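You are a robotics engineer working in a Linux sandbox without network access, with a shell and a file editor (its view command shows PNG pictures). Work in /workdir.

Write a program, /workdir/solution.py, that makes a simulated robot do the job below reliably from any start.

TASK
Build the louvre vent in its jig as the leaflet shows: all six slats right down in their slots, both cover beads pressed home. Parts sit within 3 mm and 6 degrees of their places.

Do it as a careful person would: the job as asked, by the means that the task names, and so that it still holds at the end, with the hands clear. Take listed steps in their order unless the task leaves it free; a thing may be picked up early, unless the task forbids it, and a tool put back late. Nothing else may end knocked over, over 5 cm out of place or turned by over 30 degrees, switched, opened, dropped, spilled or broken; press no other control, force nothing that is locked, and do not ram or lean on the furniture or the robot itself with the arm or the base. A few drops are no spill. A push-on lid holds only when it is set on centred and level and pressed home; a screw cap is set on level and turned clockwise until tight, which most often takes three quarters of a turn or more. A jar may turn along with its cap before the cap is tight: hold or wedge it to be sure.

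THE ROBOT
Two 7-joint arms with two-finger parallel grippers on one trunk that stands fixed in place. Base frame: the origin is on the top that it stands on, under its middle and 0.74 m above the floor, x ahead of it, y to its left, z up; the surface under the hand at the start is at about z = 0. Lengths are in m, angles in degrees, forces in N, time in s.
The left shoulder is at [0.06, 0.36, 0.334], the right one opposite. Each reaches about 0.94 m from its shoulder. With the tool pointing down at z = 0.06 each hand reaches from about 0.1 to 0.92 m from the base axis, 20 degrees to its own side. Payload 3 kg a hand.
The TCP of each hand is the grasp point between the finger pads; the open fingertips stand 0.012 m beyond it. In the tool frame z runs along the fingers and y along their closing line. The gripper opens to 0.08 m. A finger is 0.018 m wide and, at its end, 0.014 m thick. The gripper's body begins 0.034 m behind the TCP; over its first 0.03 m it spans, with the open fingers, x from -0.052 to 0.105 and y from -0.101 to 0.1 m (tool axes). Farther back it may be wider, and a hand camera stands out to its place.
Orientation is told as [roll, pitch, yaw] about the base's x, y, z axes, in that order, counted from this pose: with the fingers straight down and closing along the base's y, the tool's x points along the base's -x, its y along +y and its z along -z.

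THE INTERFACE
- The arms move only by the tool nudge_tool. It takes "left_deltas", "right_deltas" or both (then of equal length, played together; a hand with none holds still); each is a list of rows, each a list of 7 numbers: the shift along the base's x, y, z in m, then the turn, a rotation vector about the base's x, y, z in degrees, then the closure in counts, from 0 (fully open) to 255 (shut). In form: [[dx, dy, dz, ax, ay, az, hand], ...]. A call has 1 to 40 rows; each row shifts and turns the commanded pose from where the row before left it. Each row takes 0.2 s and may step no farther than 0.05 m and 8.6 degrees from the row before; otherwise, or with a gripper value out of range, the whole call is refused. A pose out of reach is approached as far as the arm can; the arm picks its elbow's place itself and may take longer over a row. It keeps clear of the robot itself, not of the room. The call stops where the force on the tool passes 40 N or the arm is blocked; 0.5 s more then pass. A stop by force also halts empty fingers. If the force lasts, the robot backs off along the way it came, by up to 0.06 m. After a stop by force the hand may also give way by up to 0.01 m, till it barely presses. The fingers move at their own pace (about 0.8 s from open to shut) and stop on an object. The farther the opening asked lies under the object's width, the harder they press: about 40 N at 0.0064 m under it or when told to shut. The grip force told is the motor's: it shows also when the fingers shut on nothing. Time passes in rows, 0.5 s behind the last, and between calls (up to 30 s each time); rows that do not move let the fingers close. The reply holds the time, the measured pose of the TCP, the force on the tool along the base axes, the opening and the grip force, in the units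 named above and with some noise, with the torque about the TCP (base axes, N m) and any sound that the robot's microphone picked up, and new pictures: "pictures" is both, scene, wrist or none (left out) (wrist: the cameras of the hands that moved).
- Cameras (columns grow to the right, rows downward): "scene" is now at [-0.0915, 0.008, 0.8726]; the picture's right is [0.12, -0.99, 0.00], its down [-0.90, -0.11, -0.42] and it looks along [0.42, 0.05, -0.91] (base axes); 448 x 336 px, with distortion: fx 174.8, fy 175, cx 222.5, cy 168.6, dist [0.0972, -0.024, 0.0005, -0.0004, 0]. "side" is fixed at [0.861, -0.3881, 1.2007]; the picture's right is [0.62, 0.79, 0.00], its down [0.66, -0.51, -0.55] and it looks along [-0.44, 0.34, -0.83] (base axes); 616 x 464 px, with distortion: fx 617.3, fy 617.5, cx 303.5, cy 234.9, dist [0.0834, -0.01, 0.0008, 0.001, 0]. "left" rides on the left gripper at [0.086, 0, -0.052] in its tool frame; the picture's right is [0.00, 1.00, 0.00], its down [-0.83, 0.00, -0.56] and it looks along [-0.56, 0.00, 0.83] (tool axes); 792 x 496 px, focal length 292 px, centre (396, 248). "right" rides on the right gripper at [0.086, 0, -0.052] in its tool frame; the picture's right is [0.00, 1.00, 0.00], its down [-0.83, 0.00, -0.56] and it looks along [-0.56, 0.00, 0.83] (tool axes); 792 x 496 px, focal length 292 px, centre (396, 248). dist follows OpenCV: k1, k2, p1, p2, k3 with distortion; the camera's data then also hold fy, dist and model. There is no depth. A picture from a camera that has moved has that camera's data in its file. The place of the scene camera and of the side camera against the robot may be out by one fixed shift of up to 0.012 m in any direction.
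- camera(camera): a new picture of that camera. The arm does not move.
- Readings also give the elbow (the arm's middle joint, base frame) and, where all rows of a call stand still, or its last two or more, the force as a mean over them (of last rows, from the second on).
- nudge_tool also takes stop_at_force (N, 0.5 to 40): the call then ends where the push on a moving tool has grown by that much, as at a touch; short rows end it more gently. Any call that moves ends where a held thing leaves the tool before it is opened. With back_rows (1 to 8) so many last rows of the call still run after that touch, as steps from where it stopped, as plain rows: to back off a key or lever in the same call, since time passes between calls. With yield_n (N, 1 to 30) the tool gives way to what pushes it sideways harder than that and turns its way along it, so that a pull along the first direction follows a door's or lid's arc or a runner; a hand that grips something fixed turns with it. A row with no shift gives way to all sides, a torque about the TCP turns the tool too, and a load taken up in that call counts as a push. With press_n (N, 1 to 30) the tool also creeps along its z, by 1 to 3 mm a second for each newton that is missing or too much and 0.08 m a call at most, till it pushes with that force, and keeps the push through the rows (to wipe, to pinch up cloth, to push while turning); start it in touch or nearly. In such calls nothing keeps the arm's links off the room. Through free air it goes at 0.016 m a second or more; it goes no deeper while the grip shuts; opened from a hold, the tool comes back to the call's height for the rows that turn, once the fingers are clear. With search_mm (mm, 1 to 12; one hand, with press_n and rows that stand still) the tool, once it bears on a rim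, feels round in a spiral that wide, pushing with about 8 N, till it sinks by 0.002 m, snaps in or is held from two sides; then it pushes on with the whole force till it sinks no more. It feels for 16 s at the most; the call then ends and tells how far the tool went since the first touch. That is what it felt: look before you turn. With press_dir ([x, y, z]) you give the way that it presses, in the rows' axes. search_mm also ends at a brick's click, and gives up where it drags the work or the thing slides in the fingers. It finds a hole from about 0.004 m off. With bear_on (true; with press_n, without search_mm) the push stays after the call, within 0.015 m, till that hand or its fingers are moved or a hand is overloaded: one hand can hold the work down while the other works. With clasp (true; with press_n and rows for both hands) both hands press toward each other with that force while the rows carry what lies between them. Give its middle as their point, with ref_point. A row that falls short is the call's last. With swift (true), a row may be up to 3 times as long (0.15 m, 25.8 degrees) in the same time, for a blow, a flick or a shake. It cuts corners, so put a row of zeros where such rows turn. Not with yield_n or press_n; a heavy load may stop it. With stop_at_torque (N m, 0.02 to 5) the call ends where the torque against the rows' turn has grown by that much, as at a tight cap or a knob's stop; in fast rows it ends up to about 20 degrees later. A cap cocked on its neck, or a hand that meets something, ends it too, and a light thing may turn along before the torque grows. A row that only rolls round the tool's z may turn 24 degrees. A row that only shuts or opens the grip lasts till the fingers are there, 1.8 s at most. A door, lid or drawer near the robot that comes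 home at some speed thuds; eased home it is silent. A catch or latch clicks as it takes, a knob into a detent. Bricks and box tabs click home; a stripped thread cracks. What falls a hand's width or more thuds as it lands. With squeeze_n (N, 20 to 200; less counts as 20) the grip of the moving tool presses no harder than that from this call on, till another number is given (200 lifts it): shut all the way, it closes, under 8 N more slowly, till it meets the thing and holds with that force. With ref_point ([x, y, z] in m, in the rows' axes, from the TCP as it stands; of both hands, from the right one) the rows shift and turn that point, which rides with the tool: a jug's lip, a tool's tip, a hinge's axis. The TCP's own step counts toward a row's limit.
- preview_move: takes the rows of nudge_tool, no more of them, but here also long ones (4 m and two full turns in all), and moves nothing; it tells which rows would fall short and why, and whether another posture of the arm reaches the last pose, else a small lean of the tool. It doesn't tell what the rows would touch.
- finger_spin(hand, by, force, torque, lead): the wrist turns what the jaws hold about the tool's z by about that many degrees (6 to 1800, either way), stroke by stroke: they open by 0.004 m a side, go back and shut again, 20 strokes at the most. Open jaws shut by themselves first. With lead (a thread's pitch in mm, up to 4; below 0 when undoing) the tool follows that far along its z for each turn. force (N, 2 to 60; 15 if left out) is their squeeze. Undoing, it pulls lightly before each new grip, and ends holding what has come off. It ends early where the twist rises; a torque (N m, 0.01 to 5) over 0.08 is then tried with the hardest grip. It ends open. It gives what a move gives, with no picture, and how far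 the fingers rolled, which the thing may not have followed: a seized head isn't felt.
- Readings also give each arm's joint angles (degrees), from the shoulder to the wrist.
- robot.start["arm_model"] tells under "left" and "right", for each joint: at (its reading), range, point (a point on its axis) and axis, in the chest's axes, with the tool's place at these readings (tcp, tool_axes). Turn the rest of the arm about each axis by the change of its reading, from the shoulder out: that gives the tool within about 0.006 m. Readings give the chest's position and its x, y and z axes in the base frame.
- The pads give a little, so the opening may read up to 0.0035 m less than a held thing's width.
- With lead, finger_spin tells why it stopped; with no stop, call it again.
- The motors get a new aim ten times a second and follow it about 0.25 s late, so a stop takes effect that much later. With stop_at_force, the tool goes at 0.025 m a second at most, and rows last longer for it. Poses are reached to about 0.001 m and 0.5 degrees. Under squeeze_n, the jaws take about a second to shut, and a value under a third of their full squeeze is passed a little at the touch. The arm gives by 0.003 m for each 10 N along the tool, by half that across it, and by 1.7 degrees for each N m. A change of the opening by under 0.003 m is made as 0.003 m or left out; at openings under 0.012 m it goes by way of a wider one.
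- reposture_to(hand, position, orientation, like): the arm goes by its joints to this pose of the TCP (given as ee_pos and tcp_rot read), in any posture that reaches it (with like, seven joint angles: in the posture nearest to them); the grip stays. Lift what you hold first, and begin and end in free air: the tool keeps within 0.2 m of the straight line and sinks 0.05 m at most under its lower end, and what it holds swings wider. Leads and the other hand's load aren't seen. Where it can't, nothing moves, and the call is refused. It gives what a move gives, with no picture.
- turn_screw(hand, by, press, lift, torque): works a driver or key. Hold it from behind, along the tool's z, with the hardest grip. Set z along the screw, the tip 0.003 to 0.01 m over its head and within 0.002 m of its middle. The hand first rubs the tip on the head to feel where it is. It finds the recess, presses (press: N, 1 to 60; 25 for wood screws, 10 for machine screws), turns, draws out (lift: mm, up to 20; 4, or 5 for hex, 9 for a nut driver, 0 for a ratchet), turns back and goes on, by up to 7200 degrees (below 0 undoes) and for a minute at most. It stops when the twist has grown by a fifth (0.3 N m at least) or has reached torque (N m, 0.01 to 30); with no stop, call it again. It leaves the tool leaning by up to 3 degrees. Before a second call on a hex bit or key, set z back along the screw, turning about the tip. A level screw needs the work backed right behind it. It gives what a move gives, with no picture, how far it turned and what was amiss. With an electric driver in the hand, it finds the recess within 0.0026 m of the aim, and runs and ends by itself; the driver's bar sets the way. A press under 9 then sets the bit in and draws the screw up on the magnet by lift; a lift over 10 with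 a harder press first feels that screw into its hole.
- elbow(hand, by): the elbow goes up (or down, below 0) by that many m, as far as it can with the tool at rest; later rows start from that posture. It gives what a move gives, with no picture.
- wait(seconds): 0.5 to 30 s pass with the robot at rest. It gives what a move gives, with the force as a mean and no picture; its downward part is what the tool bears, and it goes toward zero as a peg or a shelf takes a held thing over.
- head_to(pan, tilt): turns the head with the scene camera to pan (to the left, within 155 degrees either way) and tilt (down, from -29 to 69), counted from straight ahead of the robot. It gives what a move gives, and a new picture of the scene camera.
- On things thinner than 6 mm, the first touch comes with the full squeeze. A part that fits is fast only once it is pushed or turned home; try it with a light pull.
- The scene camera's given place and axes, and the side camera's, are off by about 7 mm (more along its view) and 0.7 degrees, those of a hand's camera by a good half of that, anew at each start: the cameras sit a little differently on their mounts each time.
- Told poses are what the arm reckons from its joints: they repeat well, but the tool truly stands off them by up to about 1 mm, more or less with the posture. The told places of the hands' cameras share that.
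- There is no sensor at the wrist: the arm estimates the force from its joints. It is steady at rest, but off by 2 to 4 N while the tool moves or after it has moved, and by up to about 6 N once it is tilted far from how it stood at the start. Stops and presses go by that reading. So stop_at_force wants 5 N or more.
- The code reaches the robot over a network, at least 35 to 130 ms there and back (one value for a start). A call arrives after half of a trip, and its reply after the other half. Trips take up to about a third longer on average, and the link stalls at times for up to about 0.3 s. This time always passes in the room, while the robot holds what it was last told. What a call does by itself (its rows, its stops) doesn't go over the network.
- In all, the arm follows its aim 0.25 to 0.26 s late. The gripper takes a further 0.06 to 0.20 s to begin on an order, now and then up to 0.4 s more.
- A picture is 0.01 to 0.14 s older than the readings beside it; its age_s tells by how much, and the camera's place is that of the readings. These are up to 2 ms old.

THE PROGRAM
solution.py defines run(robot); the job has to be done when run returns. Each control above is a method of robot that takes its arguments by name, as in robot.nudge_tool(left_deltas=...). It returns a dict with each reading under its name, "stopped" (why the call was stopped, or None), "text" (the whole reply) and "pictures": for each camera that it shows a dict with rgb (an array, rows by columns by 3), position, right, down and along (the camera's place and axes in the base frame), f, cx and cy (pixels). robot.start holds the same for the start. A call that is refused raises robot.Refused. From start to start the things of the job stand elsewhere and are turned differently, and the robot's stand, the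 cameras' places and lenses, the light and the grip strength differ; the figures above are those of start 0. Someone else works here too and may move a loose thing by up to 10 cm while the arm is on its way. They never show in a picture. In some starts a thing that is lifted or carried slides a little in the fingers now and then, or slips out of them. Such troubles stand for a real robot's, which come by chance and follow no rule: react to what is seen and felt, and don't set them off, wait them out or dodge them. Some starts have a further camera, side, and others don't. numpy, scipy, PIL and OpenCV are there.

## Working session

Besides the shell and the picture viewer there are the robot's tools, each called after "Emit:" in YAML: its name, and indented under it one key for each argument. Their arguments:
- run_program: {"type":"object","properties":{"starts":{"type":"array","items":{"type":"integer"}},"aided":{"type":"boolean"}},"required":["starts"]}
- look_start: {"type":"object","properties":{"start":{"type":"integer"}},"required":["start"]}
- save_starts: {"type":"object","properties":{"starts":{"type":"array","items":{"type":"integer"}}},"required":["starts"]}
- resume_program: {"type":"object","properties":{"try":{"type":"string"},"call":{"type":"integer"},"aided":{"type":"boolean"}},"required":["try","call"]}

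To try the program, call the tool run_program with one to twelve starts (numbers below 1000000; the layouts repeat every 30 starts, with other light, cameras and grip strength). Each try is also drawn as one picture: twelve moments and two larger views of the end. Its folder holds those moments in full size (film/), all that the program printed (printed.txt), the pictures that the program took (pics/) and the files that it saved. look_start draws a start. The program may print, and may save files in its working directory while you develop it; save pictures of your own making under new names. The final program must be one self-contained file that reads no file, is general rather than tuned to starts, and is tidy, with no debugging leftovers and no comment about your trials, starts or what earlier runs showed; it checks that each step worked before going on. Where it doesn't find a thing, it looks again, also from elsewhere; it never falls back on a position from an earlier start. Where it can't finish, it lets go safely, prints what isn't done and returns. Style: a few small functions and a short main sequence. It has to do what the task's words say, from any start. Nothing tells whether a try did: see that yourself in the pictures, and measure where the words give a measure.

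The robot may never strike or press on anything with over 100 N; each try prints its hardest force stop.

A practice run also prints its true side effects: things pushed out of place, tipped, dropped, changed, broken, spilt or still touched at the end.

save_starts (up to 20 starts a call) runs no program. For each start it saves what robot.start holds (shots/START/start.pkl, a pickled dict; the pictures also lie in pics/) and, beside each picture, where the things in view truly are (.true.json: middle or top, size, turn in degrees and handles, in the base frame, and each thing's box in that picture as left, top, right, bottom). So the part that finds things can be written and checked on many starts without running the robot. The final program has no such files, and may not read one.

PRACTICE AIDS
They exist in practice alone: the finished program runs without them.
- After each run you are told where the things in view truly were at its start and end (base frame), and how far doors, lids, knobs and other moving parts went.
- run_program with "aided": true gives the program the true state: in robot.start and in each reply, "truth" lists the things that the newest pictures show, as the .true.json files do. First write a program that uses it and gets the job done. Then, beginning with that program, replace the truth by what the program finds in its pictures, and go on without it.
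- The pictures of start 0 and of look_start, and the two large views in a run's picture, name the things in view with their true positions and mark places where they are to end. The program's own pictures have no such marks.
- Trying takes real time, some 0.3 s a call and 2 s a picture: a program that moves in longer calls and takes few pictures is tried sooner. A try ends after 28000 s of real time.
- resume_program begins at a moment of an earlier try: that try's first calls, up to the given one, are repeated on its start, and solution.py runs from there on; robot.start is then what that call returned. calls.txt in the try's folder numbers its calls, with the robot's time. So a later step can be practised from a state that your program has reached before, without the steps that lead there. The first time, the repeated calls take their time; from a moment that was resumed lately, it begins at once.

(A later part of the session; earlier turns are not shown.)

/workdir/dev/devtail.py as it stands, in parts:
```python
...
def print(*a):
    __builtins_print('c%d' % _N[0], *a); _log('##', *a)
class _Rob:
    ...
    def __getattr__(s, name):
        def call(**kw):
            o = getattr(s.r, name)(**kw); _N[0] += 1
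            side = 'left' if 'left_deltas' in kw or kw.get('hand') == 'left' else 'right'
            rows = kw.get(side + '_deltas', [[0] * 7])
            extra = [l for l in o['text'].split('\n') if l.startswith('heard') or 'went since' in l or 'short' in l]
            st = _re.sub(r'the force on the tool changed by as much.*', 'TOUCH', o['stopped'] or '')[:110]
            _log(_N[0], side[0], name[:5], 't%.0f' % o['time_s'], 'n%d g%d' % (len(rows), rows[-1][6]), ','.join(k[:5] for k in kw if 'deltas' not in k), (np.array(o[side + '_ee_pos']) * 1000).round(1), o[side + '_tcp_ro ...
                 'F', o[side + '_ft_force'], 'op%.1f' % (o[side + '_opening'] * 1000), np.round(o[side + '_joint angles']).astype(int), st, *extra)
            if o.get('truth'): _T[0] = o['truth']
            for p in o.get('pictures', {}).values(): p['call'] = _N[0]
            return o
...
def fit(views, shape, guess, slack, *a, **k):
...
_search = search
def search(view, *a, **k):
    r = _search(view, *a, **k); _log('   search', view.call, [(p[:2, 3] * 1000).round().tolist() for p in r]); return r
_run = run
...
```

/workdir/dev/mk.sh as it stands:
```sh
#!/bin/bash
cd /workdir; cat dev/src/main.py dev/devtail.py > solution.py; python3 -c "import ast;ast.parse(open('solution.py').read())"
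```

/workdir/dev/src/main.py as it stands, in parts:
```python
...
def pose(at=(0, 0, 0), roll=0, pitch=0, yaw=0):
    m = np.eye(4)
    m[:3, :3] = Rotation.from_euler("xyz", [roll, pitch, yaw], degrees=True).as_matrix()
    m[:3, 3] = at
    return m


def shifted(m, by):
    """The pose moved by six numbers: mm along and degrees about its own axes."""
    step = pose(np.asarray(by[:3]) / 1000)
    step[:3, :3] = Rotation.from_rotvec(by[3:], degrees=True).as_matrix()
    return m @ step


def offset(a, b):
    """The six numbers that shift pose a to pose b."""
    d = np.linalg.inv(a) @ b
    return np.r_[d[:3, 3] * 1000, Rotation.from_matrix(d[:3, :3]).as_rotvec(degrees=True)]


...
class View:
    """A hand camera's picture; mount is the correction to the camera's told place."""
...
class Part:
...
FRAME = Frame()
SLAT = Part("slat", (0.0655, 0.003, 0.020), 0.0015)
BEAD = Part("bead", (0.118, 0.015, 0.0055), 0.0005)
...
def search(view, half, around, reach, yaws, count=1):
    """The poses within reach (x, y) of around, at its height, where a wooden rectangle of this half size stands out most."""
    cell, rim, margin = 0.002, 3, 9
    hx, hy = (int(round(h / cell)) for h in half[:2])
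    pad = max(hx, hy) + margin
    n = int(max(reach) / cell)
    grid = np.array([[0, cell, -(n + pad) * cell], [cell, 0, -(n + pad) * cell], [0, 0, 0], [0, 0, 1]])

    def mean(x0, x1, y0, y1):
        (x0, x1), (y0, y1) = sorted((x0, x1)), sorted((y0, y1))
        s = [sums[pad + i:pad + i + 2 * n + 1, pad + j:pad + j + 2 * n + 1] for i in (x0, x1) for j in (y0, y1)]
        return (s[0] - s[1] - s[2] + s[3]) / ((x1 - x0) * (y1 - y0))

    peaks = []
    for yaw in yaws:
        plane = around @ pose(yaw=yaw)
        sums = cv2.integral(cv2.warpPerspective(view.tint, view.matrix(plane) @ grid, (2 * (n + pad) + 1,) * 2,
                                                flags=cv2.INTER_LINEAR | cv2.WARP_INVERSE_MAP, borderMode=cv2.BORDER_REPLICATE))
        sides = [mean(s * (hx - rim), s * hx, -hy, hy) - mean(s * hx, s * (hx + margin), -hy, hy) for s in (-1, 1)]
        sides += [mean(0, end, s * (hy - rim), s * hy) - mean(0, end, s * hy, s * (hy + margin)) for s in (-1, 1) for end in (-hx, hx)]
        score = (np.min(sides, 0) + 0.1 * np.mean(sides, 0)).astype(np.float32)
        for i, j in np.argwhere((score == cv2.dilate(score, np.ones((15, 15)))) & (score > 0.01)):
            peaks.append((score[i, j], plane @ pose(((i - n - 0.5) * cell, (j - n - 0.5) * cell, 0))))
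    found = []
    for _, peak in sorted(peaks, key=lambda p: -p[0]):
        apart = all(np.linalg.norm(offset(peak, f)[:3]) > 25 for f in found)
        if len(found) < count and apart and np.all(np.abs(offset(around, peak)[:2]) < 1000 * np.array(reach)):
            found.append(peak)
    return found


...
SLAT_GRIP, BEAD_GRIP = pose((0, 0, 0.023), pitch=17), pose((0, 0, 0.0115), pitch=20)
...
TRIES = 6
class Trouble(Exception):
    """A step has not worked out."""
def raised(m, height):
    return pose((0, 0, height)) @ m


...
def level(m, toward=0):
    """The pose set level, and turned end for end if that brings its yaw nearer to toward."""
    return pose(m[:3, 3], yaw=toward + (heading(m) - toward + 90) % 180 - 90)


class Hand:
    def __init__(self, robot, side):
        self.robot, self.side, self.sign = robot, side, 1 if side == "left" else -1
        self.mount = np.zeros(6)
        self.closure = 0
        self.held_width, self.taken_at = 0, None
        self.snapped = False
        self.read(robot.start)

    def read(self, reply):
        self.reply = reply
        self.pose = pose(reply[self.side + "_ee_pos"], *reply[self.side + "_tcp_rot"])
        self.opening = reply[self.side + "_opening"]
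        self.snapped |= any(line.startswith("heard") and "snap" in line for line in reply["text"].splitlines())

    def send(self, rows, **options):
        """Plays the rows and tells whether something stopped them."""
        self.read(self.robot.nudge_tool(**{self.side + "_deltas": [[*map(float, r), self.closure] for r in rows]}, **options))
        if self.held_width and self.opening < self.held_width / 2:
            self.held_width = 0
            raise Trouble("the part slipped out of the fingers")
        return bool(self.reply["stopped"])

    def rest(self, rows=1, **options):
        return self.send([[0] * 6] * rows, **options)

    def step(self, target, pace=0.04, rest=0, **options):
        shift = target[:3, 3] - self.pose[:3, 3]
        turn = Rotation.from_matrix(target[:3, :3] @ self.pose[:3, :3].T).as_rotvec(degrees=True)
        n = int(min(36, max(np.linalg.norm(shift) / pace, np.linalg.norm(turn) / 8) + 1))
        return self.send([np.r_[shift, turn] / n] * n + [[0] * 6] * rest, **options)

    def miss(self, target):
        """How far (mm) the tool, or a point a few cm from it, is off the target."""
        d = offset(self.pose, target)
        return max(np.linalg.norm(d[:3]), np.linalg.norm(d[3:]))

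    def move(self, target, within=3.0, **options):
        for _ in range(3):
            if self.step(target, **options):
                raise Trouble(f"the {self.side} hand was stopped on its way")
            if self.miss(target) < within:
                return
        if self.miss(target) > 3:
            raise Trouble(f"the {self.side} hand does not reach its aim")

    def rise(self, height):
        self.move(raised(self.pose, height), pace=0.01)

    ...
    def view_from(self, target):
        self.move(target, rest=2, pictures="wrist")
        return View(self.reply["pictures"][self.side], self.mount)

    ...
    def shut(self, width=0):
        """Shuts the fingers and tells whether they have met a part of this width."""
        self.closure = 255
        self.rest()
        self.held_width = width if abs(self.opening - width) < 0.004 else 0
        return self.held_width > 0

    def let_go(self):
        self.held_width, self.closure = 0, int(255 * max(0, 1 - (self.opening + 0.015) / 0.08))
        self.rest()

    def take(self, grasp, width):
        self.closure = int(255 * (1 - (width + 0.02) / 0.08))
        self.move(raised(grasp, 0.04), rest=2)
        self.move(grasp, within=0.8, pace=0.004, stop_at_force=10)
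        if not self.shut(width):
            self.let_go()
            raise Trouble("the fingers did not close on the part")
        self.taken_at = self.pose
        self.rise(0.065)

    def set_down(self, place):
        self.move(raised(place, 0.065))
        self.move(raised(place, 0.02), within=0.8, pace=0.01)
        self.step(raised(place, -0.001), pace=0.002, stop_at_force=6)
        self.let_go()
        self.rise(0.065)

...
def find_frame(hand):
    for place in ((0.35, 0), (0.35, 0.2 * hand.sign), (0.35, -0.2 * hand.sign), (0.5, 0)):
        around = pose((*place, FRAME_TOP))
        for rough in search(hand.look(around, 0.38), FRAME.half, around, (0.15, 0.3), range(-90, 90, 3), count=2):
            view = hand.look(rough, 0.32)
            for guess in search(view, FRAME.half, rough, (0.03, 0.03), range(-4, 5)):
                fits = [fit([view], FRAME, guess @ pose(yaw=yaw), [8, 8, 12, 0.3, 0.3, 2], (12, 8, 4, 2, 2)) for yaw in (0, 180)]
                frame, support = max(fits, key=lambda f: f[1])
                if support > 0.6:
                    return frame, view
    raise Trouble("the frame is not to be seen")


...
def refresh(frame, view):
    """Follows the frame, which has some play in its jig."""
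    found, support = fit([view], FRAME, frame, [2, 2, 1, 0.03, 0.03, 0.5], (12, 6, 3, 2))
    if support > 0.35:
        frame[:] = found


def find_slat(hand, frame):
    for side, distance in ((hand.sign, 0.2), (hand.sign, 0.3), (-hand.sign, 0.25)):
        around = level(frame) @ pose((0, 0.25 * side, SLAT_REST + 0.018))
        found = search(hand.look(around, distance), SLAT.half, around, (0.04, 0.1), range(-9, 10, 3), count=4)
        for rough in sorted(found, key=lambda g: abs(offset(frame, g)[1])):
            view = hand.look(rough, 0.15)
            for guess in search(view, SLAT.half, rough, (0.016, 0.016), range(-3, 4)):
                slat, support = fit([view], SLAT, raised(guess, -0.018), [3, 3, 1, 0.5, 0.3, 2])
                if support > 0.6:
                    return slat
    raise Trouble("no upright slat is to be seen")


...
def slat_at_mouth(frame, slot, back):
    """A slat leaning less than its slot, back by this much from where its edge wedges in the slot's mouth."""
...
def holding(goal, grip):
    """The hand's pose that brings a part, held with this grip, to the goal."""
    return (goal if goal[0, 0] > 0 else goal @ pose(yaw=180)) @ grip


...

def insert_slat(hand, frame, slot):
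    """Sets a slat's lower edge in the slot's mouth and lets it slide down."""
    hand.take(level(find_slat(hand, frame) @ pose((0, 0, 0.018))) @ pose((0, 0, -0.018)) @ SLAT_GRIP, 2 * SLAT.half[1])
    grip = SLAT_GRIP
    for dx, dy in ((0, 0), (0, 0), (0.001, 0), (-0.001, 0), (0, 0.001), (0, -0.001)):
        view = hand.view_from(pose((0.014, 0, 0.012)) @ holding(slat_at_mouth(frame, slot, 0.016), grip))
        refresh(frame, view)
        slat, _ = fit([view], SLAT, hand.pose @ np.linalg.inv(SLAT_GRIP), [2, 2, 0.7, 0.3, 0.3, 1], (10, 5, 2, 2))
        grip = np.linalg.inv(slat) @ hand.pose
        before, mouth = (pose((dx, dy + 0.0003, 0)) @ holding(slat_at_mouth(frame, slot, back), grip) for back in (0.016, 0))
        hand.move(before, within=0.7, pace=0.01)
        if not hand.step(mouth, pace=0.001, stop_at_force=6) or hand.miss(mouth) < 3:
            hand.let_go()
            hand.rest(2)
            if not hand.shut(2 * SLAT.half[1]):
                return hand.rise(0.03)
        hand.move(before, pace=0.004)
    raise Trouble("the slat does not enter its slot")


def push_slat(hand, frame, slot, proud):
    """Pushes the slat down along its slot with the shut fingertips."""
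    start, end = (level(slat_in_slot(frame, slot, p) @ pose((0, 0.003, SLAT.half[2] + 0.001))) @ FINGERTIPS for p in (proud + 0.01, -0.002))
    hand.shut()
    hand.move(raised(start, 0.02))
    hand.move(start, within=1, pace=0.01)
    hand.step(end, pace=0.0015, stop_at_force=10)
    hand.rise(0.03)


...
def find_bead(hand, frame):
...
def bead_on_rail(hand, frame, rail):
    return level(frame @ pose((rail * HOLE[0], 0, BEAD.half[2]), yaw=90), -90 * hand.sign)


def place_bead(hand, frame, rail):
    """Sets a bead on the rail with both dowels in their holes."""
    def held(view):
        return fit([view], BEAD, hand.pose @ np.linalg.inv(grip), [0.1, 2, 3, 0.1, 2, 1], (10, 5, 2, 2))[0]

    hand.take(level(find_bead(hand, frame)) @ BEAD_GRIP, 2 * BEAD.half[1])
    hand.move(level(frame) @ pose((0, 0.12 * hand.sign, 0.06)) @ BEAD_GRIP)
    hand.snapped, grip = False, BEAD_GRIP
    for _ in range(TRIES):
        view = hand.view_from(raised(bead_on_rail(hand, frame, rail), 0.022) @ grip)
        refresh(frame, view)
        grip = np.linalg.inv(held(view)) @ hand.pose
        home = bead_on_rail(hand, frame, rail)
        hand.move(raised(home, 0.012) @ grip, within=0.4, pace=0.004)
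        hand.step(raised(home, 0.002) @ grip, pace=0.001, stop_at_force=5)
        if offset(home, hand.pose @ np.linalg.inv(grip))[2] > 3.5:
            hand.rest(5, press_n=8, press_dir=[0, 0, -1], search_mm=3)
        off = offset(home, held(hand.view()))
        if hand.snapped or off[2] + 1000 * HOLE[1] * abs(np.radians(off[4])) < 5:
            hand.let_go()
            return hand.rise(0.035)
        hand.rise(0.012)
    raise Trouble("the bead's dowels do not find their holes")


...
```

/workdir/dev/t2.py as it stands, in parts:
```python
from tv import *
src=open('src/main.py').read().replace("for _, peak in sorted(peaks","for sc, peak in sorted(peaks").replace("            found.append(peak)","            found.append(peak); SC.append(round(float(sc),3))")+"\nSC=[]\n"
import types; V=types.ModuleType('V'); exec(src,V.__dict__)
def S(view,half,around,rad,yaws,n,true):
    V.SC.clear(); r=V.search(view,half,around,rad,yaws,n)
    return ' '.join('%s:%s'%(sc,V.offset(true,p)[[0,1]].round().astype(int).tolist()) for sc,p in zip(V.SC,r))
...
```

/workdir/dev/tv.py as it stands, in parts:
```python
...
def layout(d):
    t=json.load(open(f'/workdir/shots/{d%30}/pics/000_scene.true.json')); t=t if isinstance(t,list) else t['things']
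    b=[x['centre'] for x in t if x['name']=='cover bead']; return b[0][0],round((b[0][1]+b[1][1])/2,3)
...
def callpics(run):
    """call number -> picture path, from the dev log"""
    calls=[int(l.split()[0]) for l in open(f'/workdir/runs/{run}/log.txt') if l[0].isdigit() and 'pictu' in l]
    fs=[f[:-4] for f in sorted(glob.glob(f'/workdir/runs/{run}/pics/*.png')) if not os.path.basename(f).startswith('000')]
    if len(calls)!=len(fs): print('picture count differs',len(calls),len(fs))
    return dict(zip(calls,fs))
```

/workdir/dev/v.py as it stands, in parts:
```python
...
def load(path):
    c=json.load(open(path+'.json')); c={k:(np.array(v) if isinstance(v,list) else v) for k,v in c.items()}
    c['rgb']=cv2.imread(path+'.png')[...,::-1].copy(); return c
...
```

View /workdir/dev/t.png

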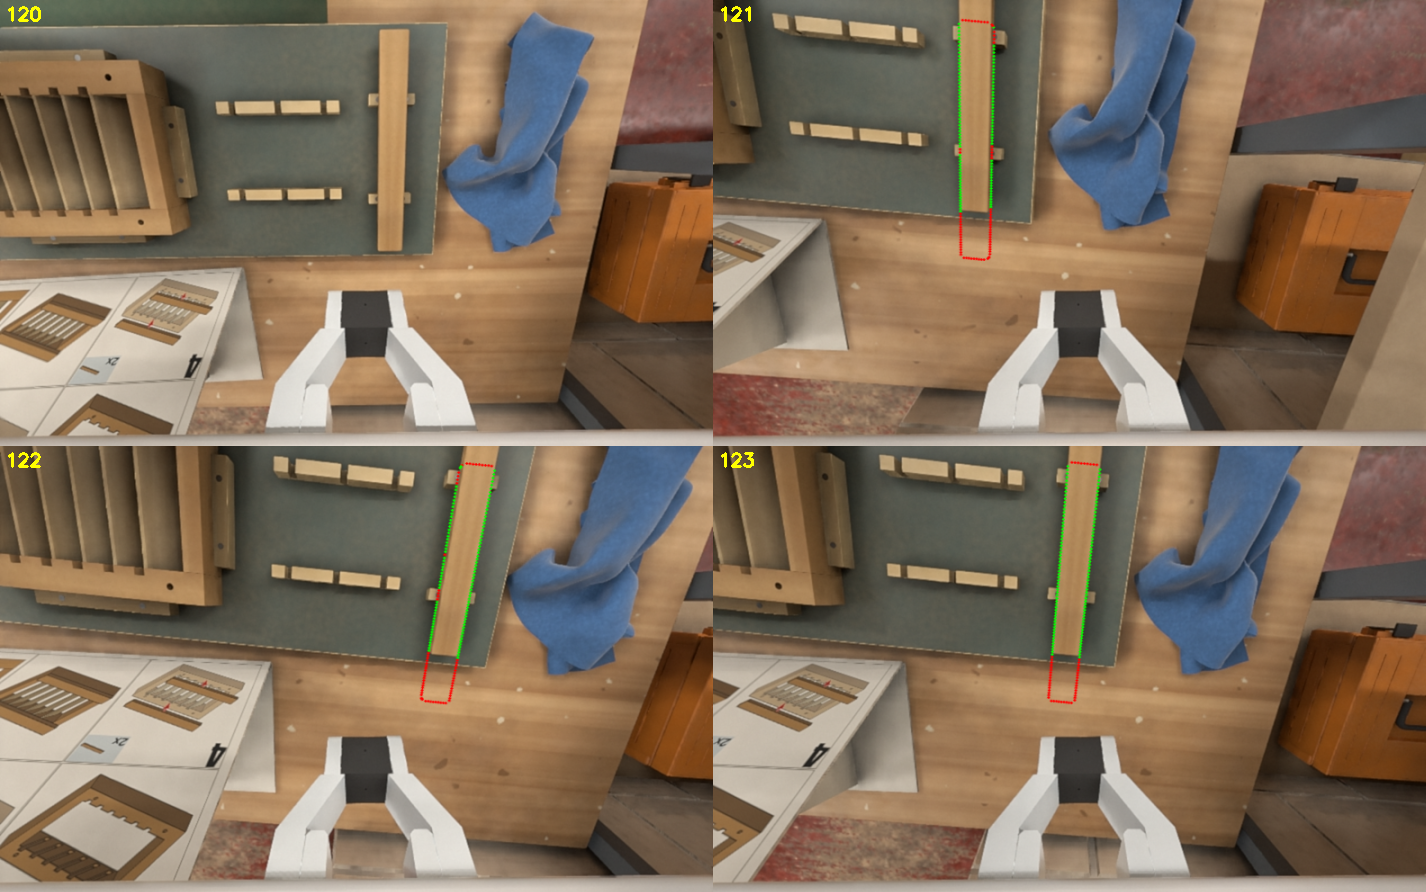

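```bash
cd /workdir/dev; grep -n "heard" ../runs/014_start105/log.txt | sed -E 's/ \[.*\]/ /' | cut -c1-150; python3 - <<'EOF'
s=open('src/main.py').read()
def rep(a,b,cnt=1):
    global s
    assert s.count(a)==cnt,(a,s.count(a)); s=s.replace(a,b)
rep('''        sides += [mean(0, end, s * (hy - rim), s * hy) - mean(0, end, s * hy, s * (hy + margin)) for s in (-1, 1) for end in (-hx, hx)]
        score = (np.min(sides, 0) + 0.1 * np.mean(sides, 0)).astype(np.float32)
''','''        sides += [mean(a, b, s * (hy - rim), s * hy) - mean(a, b, s * hy, s * (hy + margin)) for s in (-1, 1) for a, b in zip(cuts, cuts[1:])]
        score = (np.min(sides, 0) + 0.5 * np.mean(sides, 0)).astype(np.float32)
''')
rep('''    n = int(max(reach) / cell)
''','''    n = int(max(reach) / cell)
    cuts = np.linspace(-hx, hx, 5).astype(int)
''')
rep("(score > 0.01)","(score > 0.03)")
rep('''        apart = all(np.linalg.norm(offset(peak, f)[:3]) > 25 for f in found)
''','''        apart = all(np.any(np.abs(offset(f, peak)[:2]) > 1000 * np.array(half[:2]) + 20) for f in found)
''')
rep('''        self.read(robot.start)

''','''        self.read(robot.start)
        self.aim = self.pose

''')
rep('''        """Plays the rows and tells whether something stopped them."""
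        self.read(self.robot.nudge_tool(**{self.side + "_deltas": [[*map(float, r), self.closure] for r in rows]}, **options))
''','''        """Plays the rows and tells whether something stopped them."""
        self.read(self.robot.nudge_tool(**{self.side + "_deltas": [[*map(float, r), self.closure] for r in rows]}, **options))
        if self.reply["stopped"]:
            self.aim = self.pose
''')
rep('''    def step(self, target, pace=0.04, rest=0, **options):
        shift = target[:3, 3] - self.pose[:3, 3]
        turn = Rotation.from_matrix(target[:3, :3] @ self.pose[:3, :3].T).as_rotvec(degrees=True)
        n = int(min(36, max(np.linalg.norm(shift) / pace, np.linalg.norm(turn) / 8) + 1))
        return self.send([np.r_[shift, turn] / n] * n + [[0] * 6] * rest, **options)
''','''    def step(self, target, pace=0.04, rest=0, **options):
        """One straight move. It counts from the commanded pose, round which the measured one scatters, in whole tenths of a mm."""
        shift = target[:3, 3] - self.aim[:3, 3]
        turn = Rotation.from_matrix(target[:3, :3] @ self.aim[:3, :3].T).as_rotvec(degrees=True)
        n = int(min(36, max(np.linalg.norm(shift) / pace, np.linalg.norm(turn) / 8) + 1))
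        rows = np.diff(np.c_[np.linspace(0, shift, n + 1).round(4), np.linspace(0, turn, n + 1).round(2)], axis=0)
        stopped = self.send([*rows] + [[0] * 6] * rest, **options)
        self.aim = self.pose if stopped or self.miss(target) > 1.5 else shifted(target, 0.25 * offset(target, self.pose))
        return stopped
''')
rep('''    def move(self, target, within=3.0, **options):
        for _ in range(3):
            if self.step(target, **options):
                raise Trouble(f"the {self.side} hand was stopped on its way")
            if self.miss(target) < within:
                return
''','''    def move(self, target, **options):
        for _ in range(3):
            if self.step(target, **options):
                raise Trouble(f"the {self.side} hand was stopped on its way")
            if self.miss(target) < 1.5:
                return
''')
rep('''    def take(self, grasp, width):
        self.closure = int(255 * (1 - (width + 0.02) / 0.08))
        self.move(raised(grasp, 0.04), rest=2)
        self.move(grasp, within=0.8, pace=0.004, stop_at_force=10)
        if not self.shut(width):
            self.let_go()
            raise Trouble("the fingers did not close on the part")
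        self.taken_at = self.pose
        self.rise(0.065)
''','''    def take(self, part, grip, width):
        """Picks up the part and gives the hand's pose against it; the pads settle it across its width."""
        self.closure = int(255 * (1 - (width + 0.02) / 0.08))
        self.move(raised(part @ grip, 0.04), rest=2)
        self.move(part @ grip, pace=0.004, stop_at_force=10)
        if not self.shut(width):
            self.let_go()
            raise Trouble("the fingers did not close on the part")
        self.taken_at = self.pose
        self.rise(0.065)
        return shifted(grip, offset(part @ grip, self.taken_at) * (1, 0, 1, 0, 1, 0))
''')
rep("self.move(raised(place, 0.02), within=0.8, pace=0.01)","self.move(raised(place, 0.02), pace=0.01)")
rep("self.move(raised(self.pose, height), pace=0.01)","self.move(raised(self.aim, height), pace=0.01)")
rep('''            for guess in search(view, SLAT.half, rough, (0.016, 0.016), range(-3, 4)):
                slat, support = fit([view], SLAT, raised(guess, -0.018), [3, 3, 1, 0.5, 0.3, 2])
                if support > 0.6:
                    return slat
''','''            for guess in search(view, SLAT.half, rough, (0.04, 0.016), range(-3, 4)):
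                slat, support = fit([view], SLAT, raised(guess, -0.018), [3, 3, 1, 0.5, 0.3, 2])
                if support > 0.88:
                    return slat
''')
a=s.index('def insert_slat'); b=s.index('def push_slat')
s=s[:a]+'''def insert_slat(hand, frame, slot):
    """Sets a slat's lower edge in the slot's mouth and lets it slide down."""
    def at(back, aside=0):
        return pose((aside, 0.0004, 0)) @ holding(slat_at_mouth(frame, slot, back), grip)

    top = level(find_slat(hand, frame) @ pose((0, 0, 0.018)))
    grip = hand.take(raised(top, -0.018), SLAT_GRIP, 2 * SLAT.half[1])
    view = hand.view_from(pose((0.014, 0, 0.012)) @ at(0.016) @ pose(pitch=3))
    refresh(frame, view)
    slat, _ = fit([view], SLAT, hand.pose @ np.linalg.inv(grip), [0.1, 2, 0.7, 0.3, 0.1, 0.3], (10, 5, 2, 2))
    grip = np.linalg.inv(slat) @ hand.pose
    for back, aside in ((0.016, 0), (0.011, -0.0012), (0.011, 0.0012)):
        hand.move(at(back, aside), pace=0.02)
        hand.step(at(0, aside), pace=0.001, stop_at_force=6)
        if hand.miss(at(0, aside)) < 4.5:
            hand.let_go()
            hand.rest(2)
            if not hand.shut(2 * SLAT.half[1]):
                return hand.rise(0.03)
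    hand.move(at(0.016), pace=0.004)
    raise Trouble("the slat does not enter its slot")


'''+s[b:]
rep("hand.move(start, within=1, pace=0.01)","hand.move(start, pace=0.01)")
rep('''            if support > 0.6:
                return bead
''','''            if support > 0.85:
                return bead
''')
rep('''    hand.take(level(find_bead(hand, frame)) @ BEAD_GRIP, 2 * BEAD.half[1])
    hand.move(level(frame) @ pose((0, 0.12 * hand.sign, 0.06)) @ BEAD_GRIP)
    hand.snapped, grip = False, BEAD_GRIP
    for _ in range(TRIES):
        view = hand.view_from(raised(bead_on_rail(hand, frame, rail), 0.022) @ grip)
''','''    grip = hand.take(level(find_bead(hand, frame)), BEAD_GRIP, 2 * BEAD.half[1])
    hand.move(level(frame) @ pose((0, 0.12 * hand.sign, 0.06)) @ grip)
    hand.snapped = False
    for _ in range(3):
        view = hand.view_from(raised(bead_on_rail(hand, frame, rail), 0.028) @ grip @ pose(pitch=3))
''')
rep("hand.move(raised(home, 0.012) @ grip, within=0.4, pace=0.004)","hand.move(raised(home, 0.013) @ grip, pace=0.02)")
open('src/main.py','w').write(s)
s=open('devtail.py').read()
s=s.replace("'F', o[side + '_ft_force'],","'F', o[side + '_ft_force'], 'T', o[side + '_torque'],")
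s=s.replace("def search(view, *a, **k):\n    r = _search(view, *a, **k);","_SEARCH = []\ndef search(view, *a, **k):\n    _SEARCH.append((view.call, view.mount.copy(), a, k)); _pickle.dump(_SEARCH, open('search.pkl', 'wb'))\n    r = _search(view, *a, **k);")
open('devtail.py','w').write(s)
EOF
cat > t4.py <<'EOF'
from t2 import *
import re
for run in ['014_start105']+['015_start%d'%i for i in range(120,132,2)]:
    cp=callpics(run); fx,fy=layout(int(run[9:])); true=V.pose((fx,fy,.056)); out=[]
    for l in open(f'/workdir/runs/{run}/log.txt'):
        m=re.match(r'(\d+) (.) nudge .*pictu \[(.*?)\]',l)
        if not m: continue
        c=int(m.group(1)); p=np.array(m.group(3).split(),float); sg=1 if m.group(2)=='l' else -1
        W=lambda: V.View(load(cp[c]),np.zeros(6))
        if abs(p[2]-357.6)<2: out.append('F '+S(W(),V.FRAME.half,V.pose((.35,0,.056)),(0.15,0.3),range(-90,90,3),2,true))
        elif abs(p[2]-183)<3 and abs(abs(p[1]-fy*1000)-250)<5: out.append('S '+S(W(),V.SLAT.half,V.pose((fx,fy+sg*.25,.061)),(0.04,0.1),range(-9,10,3),4,true))
        elif abs(p[2]-265)<3: out.append('B '+S(W(),V.BEAD.half,V.pose((fx,fy+sg*.33,.0415)),(0.11,0.16),range(-90,90,2),2,true))
    print(run,' | '.join(out).replace(', ',','))
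EOF
python3 t4.py
```

```text
314:212 l nudge t459 n12 g255 press,press   heard: snap
344:236 r nudge t506 n5 g255 press,press,searc  heard: snap
014_start105 F 0.159:[-1,1] | F 0.158:[-7,1] | S 0.1:[-5,199] 0.096:[-7,295] 0.086:[-5,247] | S 0.099:[-7,295] 0.087:[-5,247] | S 0.102:[-7,295] | S 0.102:[1,-243] 0.101:[1,-293] 0.09:[1,-193] 0.032:[27,-347] | S 0.1:[1,-293] 0.098:[1,-243] 0.034:[37,-347] | S 0.1:[1,-293] 0.033:[33,-347] | B 0.069:[-5,371] 0.037:[68,441] | B 0.082:[-5,371] 0.037:[68,441] | B 0.119:[1,-369]
015_start120 F 0.141:[-1,-1] | F 0.137:[3,3] | S 0.102:[1,199] 0.1:[1,297] 0.076:[1,249] | S 0.099:[1,297] 0.083:[1,249] | S 0.104:[1,297] | S  | S 0.116:[-1,-247] 0.105:[-1,-297] | S 0.106:[-1,-297]
015_start122 F 0.146:[-3,1] 0.03:[61,-264] | F 0.123:[9,-1] 0.033:[68,-261] | S 0.079:[7,199] 0.076:[7,295] 0.062:[7,247] 0.037:[-32,347] | S 0.072:[7,295] 0.065:[7,247] 0.038:[-32,347] | S 0.071:[7,295] 0.035:[-32,347]
015_start124 F 0.157:[-1,5] | F 0.148:[-3,-1] | S 0.091:[-1,197] 0.084:[-1,293] 0.073:[-1,245] 0.037:[39,349] | S 0.084:[-1,293] 0.077:[-1,245] 0.032:[33,349] | S 0.087:[-1,293] 0.032:[33,349]
015_start126 F 0.15:[5,-3] | F 0.145:[5,-3] | S 0.104:[5,195] 0.091:[5,291] 0.081:[5,243] | S 0.09:[5,291] 0.087:[5,243]
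015_start128 F 0.158:[-3,1] | F 0.157:[-1,-3] | S 0.101:[-1,195] 0.095:[-1,293] 0.077:[1,245] 0.03:[-13,348] | S 0.097:[-1,293] 0.079:[-1,245] | S 0.099:[-1,293] | S 0.098:[1,-293] 0.098:[-1,-245] 0.084:[-1,-195] 0.032:[38,-349] | S 0.095:[1,-293] 0.09:[1,-245] 0.031:[38,-349] | S 0.093:[1,-293]
015_start130 F 0.16:[-3,-1] | F 0.151:[-3,-3] | S 0.112:[-3,291] 0.106:[-1,191] 0.098:[-1,241] | S 0.115:[-3,291] 0.094:[-3,243] | S 0.113:[-3,291] | S 0.108:[-3,-247] 0.104:[-3,-295] 0.094:[-3,-199] | S 0.11:[-3,-247] 0.104:[-3,-295] | S 0.11:[-3,-247] 0.031:[28,-350]
```

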